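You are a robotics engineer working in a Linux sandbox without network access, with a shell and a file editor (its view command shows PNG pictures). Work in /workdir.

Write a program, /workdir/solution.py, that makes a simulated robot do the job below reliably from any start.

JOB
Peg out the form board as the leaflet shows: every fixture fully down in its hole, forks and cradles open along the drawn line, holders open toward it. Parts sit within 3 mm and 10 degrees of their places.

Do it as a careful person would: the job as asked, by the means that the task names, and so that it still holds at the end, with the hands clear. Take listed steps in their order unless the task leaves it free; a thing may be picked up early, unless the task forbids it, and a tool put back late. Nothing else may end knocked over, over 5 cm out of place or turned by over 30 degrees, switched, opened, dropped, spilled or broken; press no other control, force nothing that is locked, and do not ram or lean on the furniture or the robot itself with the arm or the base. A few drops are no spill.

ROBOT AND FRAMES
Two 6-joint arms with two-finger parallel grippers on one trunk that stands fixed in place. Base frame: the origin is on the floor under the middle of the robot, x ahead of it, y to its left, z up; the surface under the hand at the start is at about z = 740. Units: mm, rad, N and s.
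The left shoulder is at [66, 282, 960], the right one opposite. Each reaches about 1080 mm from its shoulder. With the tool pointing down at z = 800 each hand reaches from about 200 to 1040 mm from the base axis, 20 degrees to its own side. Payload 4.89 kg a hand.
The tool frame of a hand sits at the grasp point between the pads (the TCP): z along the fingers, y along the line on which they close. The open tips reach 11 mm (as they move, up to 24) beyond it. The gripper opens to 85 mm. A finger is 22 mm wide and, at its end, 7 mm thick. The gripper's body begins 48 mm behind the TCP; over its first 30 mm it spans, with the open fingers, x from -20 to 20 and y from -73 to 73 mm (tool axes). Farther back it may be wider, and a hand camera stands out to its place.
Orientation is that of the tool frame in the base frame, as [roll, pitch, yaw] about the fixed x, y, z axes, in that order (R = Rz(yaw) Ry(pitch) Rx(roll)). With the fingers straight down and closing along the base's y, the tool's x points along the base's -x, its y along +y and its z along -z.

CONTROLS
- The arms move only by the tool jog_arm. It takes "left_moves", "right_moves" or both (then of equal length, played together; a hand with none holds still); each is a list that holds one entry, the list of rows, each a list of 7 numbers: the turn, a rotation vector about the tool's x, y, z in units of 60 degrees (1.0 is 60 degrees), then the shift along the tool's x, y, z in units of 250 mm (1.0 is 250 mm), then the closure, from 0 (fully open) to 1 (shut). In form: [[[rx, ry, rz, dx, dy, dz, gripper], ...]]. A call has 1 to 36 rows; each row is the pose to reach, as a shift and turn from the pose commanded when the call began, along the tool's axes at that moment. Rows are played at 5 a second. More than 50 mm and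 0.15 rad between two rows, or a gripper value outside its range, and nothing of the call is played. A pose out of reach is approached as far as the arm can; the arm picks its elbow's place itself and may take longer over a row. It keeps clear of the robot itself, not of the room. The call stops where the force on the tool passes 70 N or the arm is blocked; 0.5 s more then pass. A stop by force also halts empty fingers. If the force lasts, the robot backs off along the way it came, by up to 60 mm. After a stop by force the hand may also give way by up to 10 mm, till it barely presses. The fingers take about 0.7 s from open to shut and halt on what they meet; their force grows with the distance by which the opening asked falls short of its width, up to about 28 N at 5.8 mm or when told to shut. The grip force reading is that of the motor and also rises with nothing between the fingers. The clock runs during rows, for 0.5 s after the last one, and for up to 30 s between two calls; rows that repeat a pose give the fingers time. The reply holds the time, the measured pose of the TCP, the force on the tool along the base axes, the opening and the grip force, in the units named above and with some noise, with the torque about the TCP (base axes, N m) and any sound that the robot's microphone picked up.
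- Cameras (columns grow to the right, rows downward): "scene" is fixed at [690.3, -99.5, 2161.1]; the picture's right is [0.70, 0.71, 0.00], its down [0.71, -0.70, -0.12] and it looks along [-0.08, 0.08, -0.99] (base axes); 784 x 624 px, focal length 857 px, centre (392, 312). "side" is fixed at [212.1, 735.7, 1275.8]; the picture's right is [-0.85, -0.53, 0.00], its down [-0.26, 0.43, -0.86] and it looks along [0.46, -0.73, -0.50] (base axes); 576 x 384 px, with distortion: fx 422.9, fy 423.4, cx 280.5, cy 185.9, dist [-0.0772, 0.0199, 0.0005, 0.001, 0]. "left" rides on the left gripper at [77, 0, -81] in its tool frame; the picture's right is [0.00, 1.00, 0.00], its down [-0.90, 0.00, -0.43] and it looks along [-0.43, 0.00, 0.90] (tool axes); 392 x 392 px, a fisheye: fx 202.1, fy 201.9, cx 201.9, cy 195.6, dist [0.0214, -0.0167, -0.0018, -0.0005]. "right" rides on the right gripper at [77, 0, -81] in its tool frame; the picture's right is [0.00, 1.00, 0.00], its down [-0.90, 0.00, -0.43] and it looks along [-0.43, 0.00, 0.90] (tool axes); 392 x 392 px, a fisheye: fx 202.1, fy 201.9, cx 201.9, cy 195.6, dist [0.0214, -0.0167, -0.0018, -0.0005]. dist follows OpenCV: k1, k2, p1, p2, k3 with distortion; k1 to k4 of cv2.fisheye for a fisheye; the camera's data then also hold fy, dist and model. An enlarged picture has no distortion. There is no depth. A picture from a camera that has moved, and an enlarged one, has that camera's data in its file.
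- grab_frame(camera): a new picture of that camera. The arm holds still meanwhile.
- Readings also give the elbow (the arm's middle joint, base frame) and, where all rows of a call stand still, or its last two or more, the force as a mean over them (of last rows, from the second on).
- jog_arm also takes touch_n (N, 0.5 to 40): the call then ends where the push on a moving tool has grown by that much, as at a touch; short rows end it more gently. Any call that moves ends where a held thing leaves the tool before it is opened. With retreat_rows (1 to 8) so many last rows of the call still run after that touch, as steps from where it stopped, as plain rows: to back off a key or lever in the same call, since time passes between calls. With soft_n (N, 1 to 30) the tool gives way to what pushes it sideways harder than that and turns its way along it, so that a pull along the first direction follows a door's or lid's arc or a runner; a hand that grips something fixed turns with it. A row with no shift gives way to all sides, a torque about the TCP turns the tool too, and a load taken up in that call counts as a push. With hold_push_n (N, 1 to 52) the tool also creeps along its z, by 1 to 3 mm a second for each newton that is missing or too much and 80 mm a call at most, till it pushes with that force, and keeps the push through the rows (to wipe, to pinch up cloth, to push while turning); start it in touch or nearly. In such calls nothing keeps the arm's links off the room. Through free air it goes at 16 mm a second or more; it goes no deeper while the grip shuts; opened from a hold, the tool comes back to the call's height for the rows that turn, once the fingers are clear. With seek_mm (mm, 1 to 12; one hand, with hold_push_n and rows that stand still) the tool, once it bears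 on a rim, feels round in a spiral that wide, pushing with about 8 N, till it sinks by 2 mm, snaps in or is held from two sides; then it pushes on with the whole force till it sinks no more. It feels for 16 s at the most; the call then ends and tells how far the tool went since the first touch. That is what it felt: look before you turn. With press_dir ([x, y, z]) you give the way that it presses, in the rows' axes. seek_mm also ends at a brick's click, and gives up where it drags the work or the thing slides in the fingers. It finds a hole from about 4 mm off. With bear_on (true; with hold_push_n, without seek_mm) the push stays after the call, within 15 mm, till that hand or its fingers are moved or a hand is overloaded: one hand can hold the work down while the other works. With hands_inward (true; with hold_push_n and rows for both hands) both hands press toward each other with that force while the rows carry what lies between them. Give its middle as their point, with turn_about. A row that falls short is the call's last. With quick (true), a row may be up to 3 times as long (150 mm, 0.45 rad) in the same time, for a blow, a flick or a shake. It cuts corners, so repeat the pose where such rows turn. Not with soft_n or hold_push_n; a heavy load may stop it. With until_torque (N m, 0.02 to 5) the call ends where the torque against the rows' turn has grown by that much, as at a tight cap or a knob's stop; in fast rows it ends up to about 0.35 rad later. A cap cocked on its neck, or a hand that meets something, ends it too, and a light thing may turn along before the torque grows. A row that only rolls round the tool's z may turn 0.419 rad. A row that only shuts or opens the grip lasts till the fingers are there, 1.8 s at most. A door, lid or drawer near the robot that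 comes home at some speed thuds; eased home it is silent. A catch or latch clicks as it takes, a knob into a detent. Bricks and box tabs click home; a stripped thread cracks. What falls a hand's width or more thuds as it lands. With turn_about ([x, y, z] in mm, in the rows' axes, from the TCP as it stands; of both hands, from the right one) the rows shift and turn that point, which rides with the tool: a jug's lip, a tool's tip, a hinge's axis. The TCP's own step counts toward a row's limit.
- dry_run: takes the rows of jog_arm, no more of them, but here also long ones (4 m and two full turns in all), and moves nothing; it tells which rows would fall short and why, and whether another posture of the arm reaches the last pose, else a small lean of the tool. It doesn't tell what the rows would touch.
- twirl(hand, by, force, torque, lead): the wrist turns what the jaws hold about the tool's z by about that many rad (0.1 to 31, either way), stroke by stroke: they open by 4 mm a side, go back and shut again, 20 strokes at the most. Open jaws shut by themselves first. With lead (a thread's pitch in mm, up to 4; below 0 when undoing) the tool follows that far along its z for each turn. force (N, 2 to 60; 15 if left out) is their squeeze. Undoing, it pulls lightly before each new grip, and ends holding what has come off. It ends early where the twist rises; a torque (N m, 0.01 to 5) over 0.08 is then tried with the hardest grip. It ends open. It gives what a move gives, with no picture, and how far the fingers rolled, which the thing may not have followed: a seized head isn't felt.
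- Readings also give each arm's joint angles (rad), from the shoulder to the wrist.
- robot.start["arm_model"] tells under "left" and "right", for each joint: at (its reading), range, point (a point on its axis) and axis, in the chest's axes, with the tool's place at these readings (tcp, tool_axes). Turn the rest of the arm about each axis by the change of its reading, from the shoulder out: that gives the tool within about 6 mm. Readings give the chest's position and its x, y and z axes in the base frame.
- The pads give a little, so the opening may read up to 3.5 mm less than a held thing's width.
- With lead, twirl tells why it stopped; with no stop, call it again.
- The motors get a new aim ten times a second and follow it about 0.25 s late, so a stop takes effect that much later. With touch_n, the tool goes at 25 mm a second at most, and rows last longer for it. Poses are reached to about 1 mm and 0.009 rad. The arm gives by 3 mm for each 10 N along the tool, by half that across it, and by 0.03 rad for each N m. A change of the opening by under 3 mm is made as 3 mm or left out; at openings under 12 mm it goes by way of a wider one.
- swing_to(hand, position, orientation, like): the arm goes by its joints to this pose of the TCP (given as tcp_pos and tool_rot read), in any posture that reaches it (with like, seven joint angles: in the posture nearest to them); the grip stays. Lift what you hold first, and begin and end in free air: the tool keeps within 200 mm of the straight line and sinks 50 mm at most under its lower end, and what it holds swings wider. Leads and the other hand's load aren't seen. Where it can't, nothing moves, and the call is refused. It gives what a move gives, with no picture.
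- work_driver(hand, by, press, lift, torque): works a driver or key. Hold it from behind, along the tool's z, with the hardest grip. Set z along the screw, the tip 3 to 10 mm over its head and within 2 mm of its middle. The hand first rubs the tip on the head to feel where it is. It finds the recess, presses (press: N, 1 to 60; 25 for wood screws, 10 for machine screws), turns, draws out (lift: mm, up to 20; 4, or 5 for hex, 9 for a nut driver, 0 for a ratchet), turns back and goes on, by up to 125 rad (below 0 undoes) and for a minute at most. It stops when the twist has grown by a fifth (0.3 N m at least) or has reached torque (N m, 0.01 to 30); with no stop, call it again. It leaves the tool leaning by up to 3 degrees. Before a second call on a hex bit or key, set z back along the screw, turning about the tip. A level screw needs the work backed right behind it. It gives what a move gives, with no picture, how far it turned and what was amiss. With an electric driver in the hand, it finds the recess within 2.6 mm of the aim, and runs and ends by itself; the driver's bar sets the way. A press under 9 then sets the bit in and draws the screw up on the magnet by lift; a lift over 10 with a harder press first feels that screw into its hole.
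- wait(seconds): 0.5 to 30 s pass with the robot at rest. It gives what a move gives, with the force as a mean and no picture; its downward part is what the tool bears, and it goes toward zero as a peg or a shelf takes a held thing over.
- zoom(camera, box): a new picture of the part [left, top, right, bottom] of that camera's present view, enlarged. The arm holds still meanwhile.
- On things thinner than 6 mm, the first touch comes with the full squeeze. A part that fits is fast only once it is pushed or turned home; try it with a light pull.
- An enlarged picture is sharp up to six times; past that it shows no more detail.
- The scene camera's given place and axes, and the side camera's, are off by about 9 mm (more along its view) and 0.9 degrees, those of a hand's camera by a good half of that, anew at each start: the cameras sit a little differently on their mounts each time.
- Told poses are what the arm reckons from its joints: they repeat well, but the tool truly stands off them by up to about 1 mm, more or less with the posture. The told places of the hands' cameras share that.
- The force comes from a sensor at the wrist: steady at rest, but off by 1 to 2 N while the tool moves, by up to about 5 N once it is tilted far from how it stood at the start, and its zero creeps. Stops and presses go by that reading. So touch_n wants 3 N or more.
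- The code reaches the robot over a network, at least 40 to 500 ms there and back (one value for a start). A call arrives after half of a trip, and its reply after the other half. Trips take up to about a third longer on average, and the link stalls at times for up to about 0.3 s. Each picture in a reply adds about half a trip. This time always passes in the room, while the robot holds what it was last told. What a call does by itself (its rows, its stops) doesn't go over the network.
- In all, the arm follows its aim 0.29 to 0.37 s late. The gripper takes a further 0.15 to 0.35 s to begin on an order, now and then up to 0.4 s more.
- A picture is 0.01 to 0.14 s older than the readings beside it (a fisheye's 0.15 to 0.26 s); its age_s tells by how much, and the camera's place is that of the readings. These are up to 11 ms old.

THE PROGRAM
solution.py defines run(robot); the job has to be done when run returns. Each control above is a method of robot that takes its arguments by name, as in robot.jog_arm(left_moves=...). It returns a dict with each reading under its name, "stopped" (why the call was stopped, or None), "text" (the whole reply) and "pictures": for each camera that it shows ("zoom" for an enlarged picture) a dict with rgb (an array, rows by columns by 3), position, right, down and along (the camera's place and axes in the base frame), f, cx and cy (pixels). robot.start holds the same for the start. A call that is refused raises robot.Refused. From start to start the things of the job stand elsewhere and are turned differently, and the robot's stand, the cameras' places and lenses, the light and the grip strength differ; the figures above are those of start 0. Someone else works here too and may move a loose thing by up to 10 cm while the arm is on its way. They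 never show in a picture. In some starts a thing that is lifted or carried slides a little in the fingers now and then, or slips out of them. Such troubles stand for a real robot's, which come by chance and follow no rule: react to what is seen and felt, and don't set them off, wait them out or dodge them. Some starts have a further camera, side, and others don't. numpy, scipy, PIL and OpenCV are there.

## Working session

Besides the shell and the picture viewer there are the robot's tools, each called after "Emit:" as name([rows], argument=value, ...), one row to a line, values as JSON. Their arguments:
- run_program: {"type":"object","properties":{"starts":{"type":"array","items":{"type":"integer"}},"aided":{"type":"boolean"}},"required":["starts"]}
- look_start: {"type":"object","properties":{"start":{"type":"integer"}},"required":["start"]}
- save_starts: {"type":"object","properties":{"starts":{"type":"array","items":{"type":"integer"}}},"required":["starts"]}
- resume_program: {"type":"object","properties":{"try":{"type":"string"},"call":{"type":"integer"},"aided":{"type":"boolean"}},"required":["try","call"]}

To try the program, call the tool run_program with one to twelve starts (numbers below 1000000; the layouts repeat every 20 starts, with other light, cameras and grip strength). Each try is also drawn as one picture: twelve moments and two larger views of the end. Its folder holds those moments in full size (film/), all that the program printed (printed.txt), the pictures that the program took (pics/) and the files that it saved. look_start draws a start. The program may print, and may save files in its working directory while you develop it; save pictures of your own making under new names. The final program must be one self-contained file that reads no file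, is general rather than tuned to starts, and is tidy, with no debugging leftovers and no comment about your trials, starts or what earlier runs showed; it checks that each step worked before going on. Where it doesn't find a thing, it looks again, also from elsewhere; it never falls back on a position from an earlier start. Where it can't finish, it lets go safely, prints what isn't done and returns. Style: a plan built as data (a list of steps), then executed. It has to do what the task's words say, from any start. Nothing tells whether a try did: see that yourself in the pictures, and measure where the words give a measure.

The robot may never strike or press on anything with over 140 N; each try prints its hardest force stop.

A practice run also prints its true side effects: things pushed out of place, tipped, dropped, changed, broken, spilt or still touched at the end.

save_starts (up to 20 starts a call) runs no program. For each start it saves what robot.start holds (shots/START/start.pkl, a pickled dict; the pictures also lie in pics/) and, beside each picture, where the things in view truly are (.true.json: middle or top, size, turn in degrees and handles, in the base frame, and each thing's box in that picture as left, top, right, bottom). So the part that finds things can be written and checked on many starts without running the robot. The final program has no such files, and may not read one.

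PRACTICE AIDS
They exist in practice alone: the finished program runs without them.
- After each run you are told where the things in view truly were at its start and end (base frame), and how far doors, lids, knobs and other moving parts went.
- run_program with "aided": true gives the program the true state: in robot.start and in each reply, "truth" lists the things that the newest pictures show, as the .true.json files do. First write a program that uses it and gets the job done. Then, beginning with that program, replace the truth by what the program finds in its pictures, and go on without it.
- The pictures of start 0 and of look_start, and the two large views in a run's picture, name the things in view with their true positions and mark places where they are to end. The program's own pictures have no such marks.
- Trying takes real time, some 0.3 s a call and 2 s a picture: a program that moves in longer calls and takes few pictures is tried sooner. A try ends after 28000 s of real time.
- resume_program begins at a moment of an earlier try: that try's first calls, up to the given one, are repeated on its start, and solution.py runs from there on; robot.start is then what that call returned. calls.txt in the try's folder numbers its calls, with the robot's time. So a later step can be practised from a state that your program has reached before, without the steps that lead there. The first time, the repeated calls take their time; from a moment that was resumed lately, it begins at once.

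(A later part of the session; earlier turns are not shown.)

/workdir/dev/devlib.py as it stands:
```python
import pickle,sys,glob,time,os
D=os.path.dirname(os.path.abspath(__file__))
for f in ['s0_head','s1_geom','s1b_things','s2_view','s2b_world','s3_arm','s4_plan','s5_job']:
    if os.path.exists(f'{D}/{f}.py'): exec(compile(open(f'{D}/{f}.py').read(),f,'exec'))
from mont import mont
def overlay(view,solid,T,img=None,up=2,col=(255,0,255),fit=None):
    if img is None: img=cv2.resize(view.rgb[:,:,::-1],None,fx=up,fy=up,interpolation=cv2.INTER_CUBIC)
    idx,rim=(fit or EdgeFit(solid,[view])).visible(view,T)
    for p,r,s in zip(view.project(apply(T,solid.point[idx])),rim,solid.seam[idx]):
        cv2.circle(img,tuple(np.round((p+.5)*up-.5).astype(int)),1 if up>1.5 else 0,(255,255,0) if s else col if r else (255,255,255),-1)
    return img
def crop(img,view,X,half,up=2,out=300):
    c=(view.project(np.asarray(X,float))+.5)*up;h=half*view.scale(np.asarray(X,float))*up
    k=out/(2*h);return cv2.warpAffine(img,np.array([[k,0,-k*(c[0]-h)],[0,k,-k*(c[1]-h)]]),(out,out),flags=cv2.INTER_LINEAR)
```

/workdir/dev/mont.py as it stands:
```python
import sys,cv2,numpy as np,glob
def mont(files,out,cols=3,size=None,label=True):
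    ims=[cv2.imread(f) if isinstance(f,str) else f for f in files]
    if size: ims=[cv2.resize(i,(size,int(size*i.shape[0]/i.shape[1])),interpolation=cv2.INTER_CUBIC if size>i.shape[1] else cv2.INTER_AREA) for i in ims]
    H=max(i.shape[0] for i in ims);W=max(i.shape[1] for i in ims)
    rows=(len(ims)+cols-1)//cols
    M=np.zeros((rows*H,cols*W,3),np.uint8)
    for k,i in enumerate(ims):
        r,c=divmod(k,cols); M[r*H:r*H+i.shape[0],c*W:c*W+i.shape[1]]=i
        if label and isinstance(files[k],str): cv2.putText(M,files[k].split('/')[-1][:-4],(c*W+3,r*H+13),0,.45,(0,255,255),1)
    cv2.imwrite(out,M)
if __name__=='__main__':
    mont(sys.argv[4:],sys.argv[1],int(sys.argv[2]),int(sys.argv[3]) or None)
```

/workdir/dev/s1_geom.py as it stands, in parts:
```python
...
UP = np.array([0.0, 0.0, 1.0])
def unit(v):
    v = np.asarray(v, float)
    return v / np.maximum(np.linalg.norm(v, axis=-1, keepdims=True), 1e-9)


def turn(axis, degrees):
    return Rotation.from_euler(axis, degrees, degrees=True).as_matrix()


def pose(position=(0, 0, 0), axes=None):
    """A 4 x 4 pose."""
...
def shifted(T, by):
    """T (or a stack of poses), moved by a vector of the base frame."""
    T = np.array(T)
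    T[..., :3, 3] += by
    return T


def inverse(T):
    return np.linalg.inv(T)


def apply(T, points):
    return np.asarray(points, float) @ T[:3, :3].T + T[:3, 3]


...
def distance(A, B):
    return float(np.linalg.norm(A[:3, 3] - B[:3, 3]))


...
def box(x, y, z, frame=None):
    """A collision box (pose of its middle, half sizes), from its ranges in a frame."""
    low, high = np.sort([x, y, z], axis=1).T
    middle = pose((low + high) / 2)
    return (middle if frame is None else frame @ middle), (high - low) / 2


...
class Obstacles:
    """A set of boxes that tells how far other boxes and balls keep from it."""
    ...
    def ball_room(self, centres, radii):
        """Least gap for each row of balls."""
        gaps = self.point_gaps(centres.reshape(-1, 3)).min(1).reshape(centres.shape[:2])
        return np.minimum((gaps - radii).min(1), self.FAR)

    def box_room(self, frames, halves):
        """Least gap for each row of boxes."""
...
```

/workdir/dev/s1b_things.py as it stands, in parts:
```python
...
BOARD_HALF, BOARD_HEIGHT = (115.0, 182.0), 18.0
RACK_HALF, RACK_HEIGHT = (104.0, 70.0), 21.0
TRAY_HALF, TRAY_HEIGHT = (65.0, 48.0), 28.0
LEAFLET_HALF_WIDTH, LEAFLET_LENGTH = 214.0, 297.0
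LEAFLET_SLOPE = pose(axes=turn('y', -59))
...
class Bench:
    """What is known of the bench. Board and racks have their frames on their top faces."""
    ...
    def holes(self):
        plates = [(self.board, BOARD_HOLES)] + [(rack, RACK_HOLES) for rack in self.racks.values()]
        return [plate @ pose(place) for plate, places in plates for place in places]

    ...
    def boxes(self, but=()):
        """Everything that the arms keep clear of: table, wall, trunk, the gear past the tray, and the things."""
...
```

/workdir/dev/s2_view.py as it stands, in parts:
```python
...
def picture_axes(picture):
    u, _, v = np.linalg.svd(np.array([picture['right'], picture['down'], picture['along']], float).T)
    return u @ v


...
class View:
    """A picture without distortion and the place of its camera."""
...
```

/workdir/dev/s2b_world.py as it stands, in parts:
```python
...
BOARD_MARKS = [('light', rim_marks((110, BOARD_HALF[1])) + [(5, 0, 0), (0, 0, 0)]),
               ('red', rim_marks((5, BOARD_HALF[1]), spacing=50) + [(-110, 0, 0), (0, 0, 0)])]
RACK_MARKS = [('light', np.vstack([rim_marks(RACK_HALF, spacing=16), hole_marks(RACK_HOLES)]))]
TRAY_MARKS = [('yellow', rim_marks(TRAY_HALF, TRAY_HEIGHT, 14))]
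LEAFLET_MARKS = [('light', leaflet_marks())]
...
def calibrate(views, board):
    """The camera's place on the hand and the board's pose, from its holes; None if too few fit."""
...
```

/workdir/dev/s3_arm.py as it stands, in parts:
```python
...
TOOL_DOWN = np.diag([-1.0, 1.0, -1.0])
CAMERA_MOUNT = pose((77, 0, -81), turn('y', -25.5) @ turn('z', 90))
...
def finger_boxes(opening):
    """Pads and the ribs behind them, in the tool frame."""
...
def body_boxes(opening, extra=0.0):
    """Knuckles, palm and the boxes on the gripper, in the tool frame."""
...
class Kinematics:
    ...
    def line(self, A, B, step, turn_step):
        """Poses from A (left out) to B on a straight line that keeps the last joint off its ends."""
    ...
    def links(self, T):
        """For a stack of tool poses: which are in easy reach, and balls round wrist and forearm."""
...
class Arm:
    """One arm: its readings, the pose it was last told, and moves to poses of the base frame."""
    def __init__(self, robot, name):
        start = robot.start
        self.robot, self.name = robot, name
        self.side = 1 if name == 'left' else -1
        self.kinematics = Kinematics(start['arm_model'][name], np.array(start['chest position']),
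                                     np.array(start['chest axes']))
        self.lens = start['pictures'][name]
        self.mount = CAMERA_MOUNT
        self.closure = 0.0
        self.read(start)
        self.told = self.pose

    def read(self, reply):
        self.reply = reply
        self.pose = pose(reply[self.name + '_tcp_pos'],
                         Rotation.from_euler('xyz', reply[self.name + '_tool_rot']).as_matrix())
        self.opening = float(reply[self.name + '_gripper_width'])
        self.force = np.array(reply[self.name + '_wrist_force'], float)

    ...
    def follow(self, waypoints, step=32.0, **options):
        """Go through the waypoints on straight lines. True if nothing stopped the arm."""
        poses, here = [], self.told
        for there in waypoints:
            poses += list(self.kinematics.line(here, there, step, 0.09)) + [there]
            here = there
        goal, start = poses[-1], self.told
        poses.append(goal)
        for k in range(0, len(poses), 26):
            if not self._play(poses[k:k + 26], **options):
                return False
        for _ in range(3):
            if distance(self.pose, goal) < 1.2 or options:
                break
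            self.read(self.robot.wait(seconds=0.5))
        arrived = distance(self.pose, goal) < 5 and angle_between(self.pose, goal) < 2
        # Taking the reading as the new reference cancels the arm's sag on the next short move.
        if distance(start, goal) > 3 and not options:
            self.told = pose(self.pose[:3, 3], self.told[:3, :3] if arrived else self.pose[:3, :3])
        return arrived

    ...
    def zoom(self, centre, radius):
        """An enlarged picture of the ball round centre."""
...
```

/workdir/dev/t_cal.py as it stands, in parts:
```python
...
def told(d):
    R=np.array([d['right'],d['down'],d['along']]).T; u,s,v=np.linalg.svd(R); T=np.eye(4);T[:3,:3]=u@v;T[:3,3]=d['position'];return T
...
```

```bash
cd /workdir/dev; sed -i 's/LEAFLET_HALF_WIDTH, LEAFLET_LENGTH = 214.0, 297.0/LEAFLET_HALF_WIDTH, LEAFLET_LENGTH = 210.0, 297.0/' s1b_things.py
sed -i 's/poses += list(self.kinematics.line(here, there, step, 0.09)) + \[there\]/poses += list(self.kinematics.line(here, there, step, 0.09)) + [there] * 2/; /^        poses.append(goal)$/d' s3_arm.py
python3 - <<'E'
s=open('/workdir/dev/s3_arm.py').read()
s=s.replace("""        self.mount = CAMERA_MOUNT
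""","""        self.mount, self.offset = CAMERA_MOUNT, np.zeros(3)
        self.rest = pose((430, 520 * self.side, 1020), TOOL_DOWN)
""")
s=s.replace("self.pose = pose(reply[self.name + '_tcp_pos'],","self.pose = pose(reply[self.name + '_tcp_pos'] + self.offset,")
open('/workdir/dev/s3_arm.py','w').write(s)
E
cat > s4_plan.py <<'E'
# ------------------------------------------------------------------ ways for the arms

def stacked(boxes):
    return np.array([frame for frame, _ in boxes]), np.array([half for _, half in boxes])


class Space:
    """The room that one arm has between the things on the bench and the other arm."""

    def __init__(self, arm, bench, but=()):
        self.kinematics, self.side = arm.kinematics, arm.side
        self.level = bench.board[2, 3]
        self.obstacles = Obstacles(bench.boxes(but) + [box((250, 500), (-420 * arm.side, -640 * arm.side), (990, 1400))])

    def room(self, poses, shape):
        """Least gap round arm and hand at each pose; far below zero where it is out of reach."""
        reached, balls, radii = self.kinematics.links(poses)
        room = np.where(reached, self.obstacles.ball_room(balls, radii + 5), -99.0)
        open_ = room > 0
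        if open_.any():
            room[open_] = np.minimum(room[open_], self.obstacles.box_room(poses[open_, None] @ shape[0], shape[1]))
        return room

    def room_along(self, waypoints, shape):
        lines = [self.kinematics.line(A, B, 12, 0.08) for A, B in zip(waypoints, waypoints[1:])]
        return self.room(np.concatenate(lines), shape).min()

    def route(self, A, B, shape):
        """Waypoints from A to B: straight, or as low as may be over the things, or by way of open ground."""
        if self.room_along([A, B], shape) > 12:
            return [B]
        tight = np.minimum(self.room(np.array([A, B]), shape), 5) - 1.5
        middle = np.array([500, 130 * self.side, 0])
        for height, pull in itertools.product((60, 85, 115, 150, 200, 270), (0, 0.4, 1)):
            a, b = (shifted(T, (0, 0, max(0, self.level + height - T[2, 3]))) for T in (A, B))
            way = [a] + [shifted(T, pull * (middle - T[:3, 3]) * (1, 1, 0)) for T in (a, b) if pull] + [b]
            if (self.room_along(way, shape) > 9 and self.room_along([A, a], shape) > tight[0]
                    and self.room_along([b, B], shape) > tight[1]):
                return way + [B]
        return None


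def aimed(eye, target, heading=0):
    """The tool pose that puts the camera at eye and shows the target clear of the fingers."""
    sight = turn('z', -heading) @ unit(target - eye)
    pitch = np.degrees(np.arctan2(sight[0], -sight[2])) - 5
    axes = turn('z', heading) @ turn('y', -pitch) @ turn('x', 0.6 * np.degrees(np.arcsin(sight[1]))) @ TOOL_DOWN
    return pose(eye - axes @ CAMERA_MOUNT[:3, 3], axes)
E
cat > s5_job.py <<'E'
# ------------------------------------------------------------------ the job

# Views of the board for calibration: heading, pitch, roll, distance and the point looked at.
CALIBRATION_VIEWS = [(0, 10, 0, 330, (-20, 40)), (0, 15, -25, 280, (-40, 30)), (0, -20, 0, 230, (0, 0)),
                     (0, 15, 25, 200, (-40, 60)), (70, 5, 0, 190, (-45, 40)), (0, 5, 0, 180, (-40, 110)),
                     (-70, 5, 0, 250, (-45, 60))]
# Camera places for a survey, from the middle of the ground; y counts toward the arm's own side.
SURVEY_EYES = [(-200, -160, 300), (-200, 160, 300), (130, 130, 330), (-10, -30, 370)]


class Trouble(Exception):
    """Something did not go as planned; the bench has to be looked at again."""


class Job:
    def __init__(self, robot):
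        self.robot = robot
        self.arms = [Arm(robot, 'left'), Arm(robot, 'right')]
        self.bench = None

    # -- moving

    def travel(self, arm, goal, load=(), but=()):
        """Take the hand to a pose through free air. False if there is no way."""
        for other in self.arms:
            if other is not arm and distance(other.pose, other.rest) > 30:
                self.park(other)
        return self.go(arm, goal, load, but)

    def go(self, arm, goal, load=(), but=()):
        shape = stacked(finger_boxes(arm.opening) + body_boxes(arm.opening, 2) + list(load))
        way = Space(arm, self.bench, but).route(arm.told, goal, shape)
        if way is None:
            return False
        if not arm.follow(way):
            raise Trouble('the arm did not get where it was sent')
        return True

    def park(self, arm):
        if self.bench is None or not self.go(arm, arm.rest):
            arm.follow([shifted(arm.told, (0, 0, max(0, arm.rest[2, 3] - arm.told[2, 3]))), arm.rest])

    def take_station(self, arm, target, offset):
        """Bring the camera to the offset from the target, or as near to that as the room allows."""
        for share, heading in itertools.product((1, 0.75, 0.5, 0.25), (0, -35 * arm.side, 35 * arm.side)):
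            if self.travel(arm, aimed(target + np.multiply(offset, (share, share, 1)), target, heading)):
                return True
        return False

    # -- getting to know the bench

    def find_board(self):
        """Find the board in the scene camera, or else from a raised hand."""
        guess = pose((680, 0, 758))
        picture = self.robot.grab_frame(camera='scene')['pictures']['scene']
        scene = View(picture, pose(picture['position'], picture_axes(picture)))
        board, drop = match_marks([scene], BOARD_MARKS, guess, 220, 25, 14)
        for arm in self.arms:
            if drop < 0.5:
                arm.follow([aimed(np.array([400, 60 * arm.side, 1180]), guess[:3, 3])])
                board, drop = match_marks([arm.zoom(guess[:3, 3], 400)], BOARD_MARKS, guess, 220, 25, 14)
                self.park(arm)
        if drop < 0.5:
            raise Trouble('the form board was not found')
        self.bench = Bench(board)

    def learn_camera(self, arm):
        """Calibrate a hand's camera on the board's holes. Returns wide views of the bench."""
        bench = self.bench
        centre = bench.board[:3, 3]
        self.take_station(arm, centre + (30, 0, 0), (-260, 70 * arm.side, 380))
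        wide = [arm.zoom(centre + (30, y, 0), 330) for y in (-130, 130)]
        board, _ = match_marks(wide, BOARD_MARKS, bench.board, 50, 5, 8)
        views = []
        for heading, pitch, roll, far, (x, y) in CALIBRATION_VIEWS:
            axes = turn('z', heading) @ TOOL_DOWN @ turn('y', pitch) @ turn('x', roll)
            target = apply(board, (x, y * arm.side, 0))
            eye = target - far * axes @ turn('y', -34) @ UP
            if self.travel(arm, pose(eye - axes @ CAMERA_MOUNT[:3, 3], axes)):
                views.append(arm.zoom(target, 0.4 * far))
        found = calibrate(views, board)
        if found is None:
            raise Trouble('the holes of the form board were not made out')
        arm.mount, board = found
        if bench.leaflet is None:
            bench.board = board
        # Both arms are made to tell the same place for the board.
        arm.offset = bench.board[:3, 3] - board[:3, 3]
        arm.pose, arm.told = shifted(arm.pose, arm.offset), shifted(arm.told, arm.offset)
        for view in wide:
            view.camera = shifted(view.tool, arm.offset) @ arm.mount
        return wide

    def photograph(self, arm, centre, half):
        """Wide views and a tiling of close views of a piece of ground, from several sides."""
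        counts = np.ceil(np.divide(half, 78)).astype(int)
        tiles = [centre + (x, y, 0) for x, y in itertools.product(*[
            (2 * (np.arange(n) + 0.5) / n - 1) * h for n, h in zip(counts, half)])]
        wide, close = [], []
        for x, y, z in SURVEY_EYES:
            if self.take_station(arm, centre, (x, y * arm.side, z)):
                wide.append(arm.zoom(centre, 300))
                close += [arm.zoom(tile, 100) for tile in tiles]
        return wide, close

    def survey_side(self, arm):
        bench = self.bench
        wide, close = self.photograph(arm, apply(bench.board, (15, 315 * arm.side, 0)), (215, 150))
        guess = bench.board @ pose((0, 295 * arm.side, RACK_HEIGHT - BOARD_HEIGHT))
        rack, drop = match_marks(wide, RACK_MARKS, guess, 110, 15, 8)
        if drop > 0.25:
            bench.racks[arm.side] = rack
        if arm.side < 0:
            tray, drop = match_marks(wide, TRAY_MARKS, bench.table @ pose((-50, -470, 0)), 130, 30, 10)
            bench.tray = tray if drop > 0.2 else None
        return wide, close

    def get_ready(self):
        for arm in self.arms:
            self.park(arm)
        self.find_board()
        for arm in self.arms[::-1]:
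            wide = self.learn_camera(arm)
            if self.bench.leaflet is None:
                leaflet, drop = match_marks(wide, LEAFLET_MARKS, self.bench.table @ pose((160, 0, 0)), 120, 12, 8)
                self.bench.leaflet = leaflet if drop > 0.4 else None
            self.data.append((arm.name, wide, *self.survey_side(arm)))
E
cat > x_data.py <<'E'
import pickle,time
LOG=open('log.txt','w')
def log(*a): print(*a,file=LOG,flush=True)
def show(T): return None if T is None else (*T[:3,3].round(1).tolist(),round(float(np.degrees(np.arctan2(T[1,0],T[0,0]))),1))
_mm=match_marks
def match_marks(*a):
    T,d=_mm(*a);log('match',show(T),round(d,2));return T,d
def pack(v): return dict(png=cv2.imencode('.png',v.rgb)[1],f=v.f,cx=v.centre[0]+.5,cy=v.centre[1]+.5,camera=v.camera,tool=v.tool)
def run(robot):
    t=time.time()
    job=Job(robot);job.data=[]
    job.get_ready()
    b=job.bench
    log(show(b.board),[a.offset.round(1) for a in job.arms],[(inverse(CAMERA_MOUNT)@a.mount)[:3,3].round(1) for a in job.arms],time.time()-t,time.process_time())
    pickle.dump(dict(views={n:[[pack(v) for v in vs] for vs in rest] for n,*rest in job.data},board=b.board,racks=b.racks,tray=b.tray,leaflet=b.leaflet,truth=robot.start['truth'],arm_model=robot.start['arm_model']),open('data.pkl','wb'))
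E
cat s0_head.py s1_geom.py s1b_things.py s2_view.py s2b_world.py s3_arm.py s4_plan.py s5_job.py x_data.py > ../solution.py; python3 -c "
from devlib import *
print(aimed(np.array([400,100,1100.]),np.array([600,-100,760.])).round(2))"; df -h /workdir | tail -1
```

```text
[[-9.00000e-01  1.20000e-01  4.10000e-01  5.02980e+02]
 [ 0.00000e+00  9.60000e-01 -2.80000e-01  7.74900e+01]
 [-4.30000e-01 -2.50000e-01 -8.70000e-01  1.06286e+03]
 [ 0.00000e+00  0.00000e+00  0.00000e+00  1.00000e+00]]
/dev/vda        252G  1.7G   80G   2% /
```

Emit:
run_program(starts=[0,1], aided=true)

```text
start 0: the program ran to its end; ended at 134 s after 104 calls; force stops 0; side effects: none; picture: runs/009_start0/film.png
truly, at the start (base frame, mm): form board middle [655.0, -20.0, 749.0], turned -90.0 degrees; plug holder middle [537.0, 292.0, 761.0], turned -8.0 degrees; plug holder middle [569.0, 401.0, 750.0], turned -167.0 degrees; plug holder middle [683.0, 225.0, 770.0], turned -90.0 degrees; switch holder middle [571.0, 225.0, 770.0], turned -180.0 degrees; switch holder middle [686.0, 386.0, 754.0], turned -1.0 degrees; switch holder middle [739.0, 275.0, 770.0], turned 180.0 degrees; ferrite cradle middle [809.0, 214.0, 753.0], turned 23.0 degrees; ferrite cradle middle [627.0, 225.0, 768.0], turned 0.0 degrees; corner post middle [553.0, -233.0, 766.0], turned 155.0 degrees; corner post middle [498.0, -367.0, 750.0], turned -87.0 degrees; corner post middle [558.0, -414.0, 750.0], turned -87.0 degrees; corner post middle [717.0, -232.0, 766.0], turned -119.0 degrees; routing fork middle [683.0, -365.0, 777.0], turned -90.0 degrees; routing fork middle [739.0, -315.0, 777.0], turned 0.0 degrees; routing fork middle [571.0, -315.0, 777.0], turned -90.0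 degrees
truly, at the end (base frame, mm): form board middle [655.0, -20.0, 749.0], turned -90.0 degrees; plug holder middle [537.0, 292.0, 761.0], turned -8.0 degrees; plug holder middle [569.0, 401.0, 750.0], turned -167.0 degrees; plug holder middle [683.0, 225.0, 770.0], turned -90.0 degrees; switch holder middle [571.0, 225.0, 770.0], turned -180.0 degrees; switch holder middle [686.0, 386.0, 754.0], turned -1.0 degrees; switch holder middle [739.0, 275.0, 770.0], turned 180.0 degrees; ferrite cradle middle [809.0, 214.0, 753.0], turned 23.0 degrees; ferrite cradle middle [627.0, 225.0, 768.0], turned 0.0 degrees; corner post middle [553.0, -233.0, 766.0], turned 155.0 degrees; corner post middle [498.0, -367.0, 750.0], turned -87.0 degrees; corner post middle [558.0, -414.0, 750.0], turned -87.0 degrees; corner post middle [717.0, -232.0, 766.0], turned -119.0 degrees; routing fork middle [683.0, -365.0, 777.0], turned -90.0 degrees; routing fork middle [739.0, -315.0, 777.0], turned 0.0 degrees; routing fork middle [571.0, -315.0, 777.0], turned -90.0 degrees

start 1: the program ran to its end; ended at 166 s after 104 calls; force stops 0; side effects: none; picture: runs/009_start1/film.png
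truly, at the start (base frame, mm): form board middle [655.0, -20.0, 749.0], turned -90.0 degrees; plug holder middle [491.0, 324.0, 750.0], turned 102.0 degrees; plug holder middle [810.0, 294.0, 750.0], turned -130.0 degrees; plug holder middle [769.0, 185.0, 751.0], turned 144.0 degrees; switch holder middle [589.0, 184.0, 751.0], turned 168.0 degrees; switch holder middle [656.0, 393.0, 751.0], turned 75.0 degrees; switch holder middle [739.0, 275.0, 770.0], turned 180.0 degrees; ferrite cradle middle [571.0, 275.0, 768.0], turned -90.0 degrees; ferrite cradle middle [627.0, 225.0, 768.0], turned 0.0 degrees; corner post middle [672.0, -233.0, 766.0], turned 130.0 degrees; corner post middle [610.0, -231.0, 766.0], turned -91.0 degrees; corner post middle [612.0, -397.0, 766.0], turned -77.0 degrees; corner post middle [760.0, -216.0, 757.0], turned 165.0 degrees; routing fork middle [683.0, -365.0, 777.0], turned -90.0 degrees; routing fork middle [739.0, -315.0, 777.0], turned 0.0 degrees; routing fork middle [571.0, -315.0, 777.0], turned -90.0 degrees
truly, at the end (base frame, mm): form board middle [655.0, -20.0, 749.0], turned -90.0 degrees; plug holder middle [491.0, 324.0, 750.0], turned 102.0 degrees; plug holder middle [810.0, 294.0, 750.0], turned -130.0 degrees; plug holder middle [769.0, 185.0, 751.0], turned 144.0 degrees; switch holder middle [589.0, 184.0, 751.0], turned 168.0 degrees; switch holder middle [656.0, 393.0, 751.0], turned 75.0 degrees; switch holder middle [739.0, 275.0, 770.0], turned 180.0 degrees; ferrite cradle middle [571.0, 275.0, 768.0], turned -90.0 degrees; ferrite cradle middle [627.0, 225.0, 768.0], turned 0.0 degrees; corner post middle [672.0, -233.0, 766.0], turned 130.0 degrees; corner post middle [610.0, -231.0, 766.0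], turned -91.0 degrees; corner post middle [612.0, -397.0, 766.0], turned -77.0 degrees; corner post middle [760.0, -216.0, 757.0], turned 165.0 degrees; routing fork middle [683.0, -365.0, 777.0], turned -90.0 degrees; routing fork middle [739.0, -315.0, 777.0], turned 0.0 degrees; routing fork middle [571.0, -315.0, 777.0], turned -90.0 degrees
```

```bash
cd /workdir; for d in $(ls -d runs/*/ | tail -2); do cat $d/log.txt; done; du -sh runs
```

```text
match (648.1, -9.8, 758.0, -0.5) 0.89
match (652.3, -22.4, 758.0, 0.3) 0.55
match (819.3, -23.0, 740.8, -0.3) 0.44
match (654.9, -315.8, 761.8, -0.0) 0.45
match (563.5, -477.6, 740.8, -0.0) 0.31
match (651.6, -16.6, 758.8, -0.0) 0.51
match (656.0, 274.2, 761.8, -0.0) 0.44
(655.8, -20.8, 758.8, -0.0) [array([ 0.6, -0.7,  1. ]), array([0., 0., 0.])] [array([-3.2,  0.2,  0.1]), array([ 3.7, -1.5, -0.1])] 85.52617835998535 10.728173368
match (651.8, -11.0, 758.0, 0.0) 0.86
match (654.6, -13.1, 758.0, 0.0) 0.35
match (802.0, -19.8, 740.0, -0.6) 0.4
match (654.0, -313.8, 761.0, 0.1) 0.43
match (562.3, -473.9, 740.0, 0.1) 0.3
match (656.7, -11.8, 758.0, -0.4) 0.49
match (802.1, -25.1, 739.4, -0.7) 0.29
match (655.3, 275.4, 760.4, 0.0) 0.43
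(654.7, -19.6, 757.4, 0.0) [array([0., 0., 0.]), array([0., 0., 0.])] [array([-0.4, -0.3, -7.2]), array([-0.7, -3.1,  7.6])] 109.06728959083557 10.881745581
215M	runs
```

```bash
cd /workdir/dev; cat >> devlib.py <<'E'
def unpack(d):
    return View(dict(rgb=cv2.imdecode(d['png'],1),f=d['f'],cx=d['cx'],cy=d['cy']),d['camera'],d['tool'],d.get('opening',85.3))
def load(run):
    D=pickle.load(open(glob.glob(f'/workdir/runs/{run}')[0]+'/data.pkl','rb'))
    b=Bench(D['board']);b.racks,b.tray,b.leaflet=D['racks'],D['tray'],D['leaflet']
    return b,{n:[[unpack(d) for d in vs] for vs in rest] for n,rest in D['views'].items()},D
E
cat > /tmp/t.py <<'E'
import sys; sys.path.insert(0,'/workdir/dev')
from devlib import *
b,V,D=load('009_start1')
mont([v.rgb[:,:,::-1].copy() for v in V['left'][2]],'/tmp/a.png',6,300)
for v in V['left'][2]+V['left'][0]: print(np.percentile(v.rgb.mean(2)[v.free>0],[2,10,30,50]).round(),end='')
E
python3 /tmp/t.py
```

```text
[ 53.  84. 103. 106.][ 73.  94. 104. 107.][ 32.  63.  92. 125.][ 43.  81. 106. 110.][34. 70. 88. 94.][34. 85. 90. 95.][ 63.  91. 107. 110.][ 55.  86.  98. 100.][ 34.  65. 110. 135.][ 37.  78. 107. 110.][ 31.  65.  92. 102.][63. 87. 93. 97.][ 50.  91. 102. 105.][ 71.  99. 106. 110.][ 32.  58.  99. 115.][ 54.  80. 102. 109.][ 44.  64.  88. 100.][ 70.  89.  96. 102.][ 55.  90. 105. 112.][ 96. 112. 121. 124.][ 38.  64. 104. 128.][ 56.  95. 110. 113.][ 56.  78.  97. 104.][ 72.  95. 100. 104.][ 57.  85. 100. 105.][ 50.  58. 108. 112.]
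```

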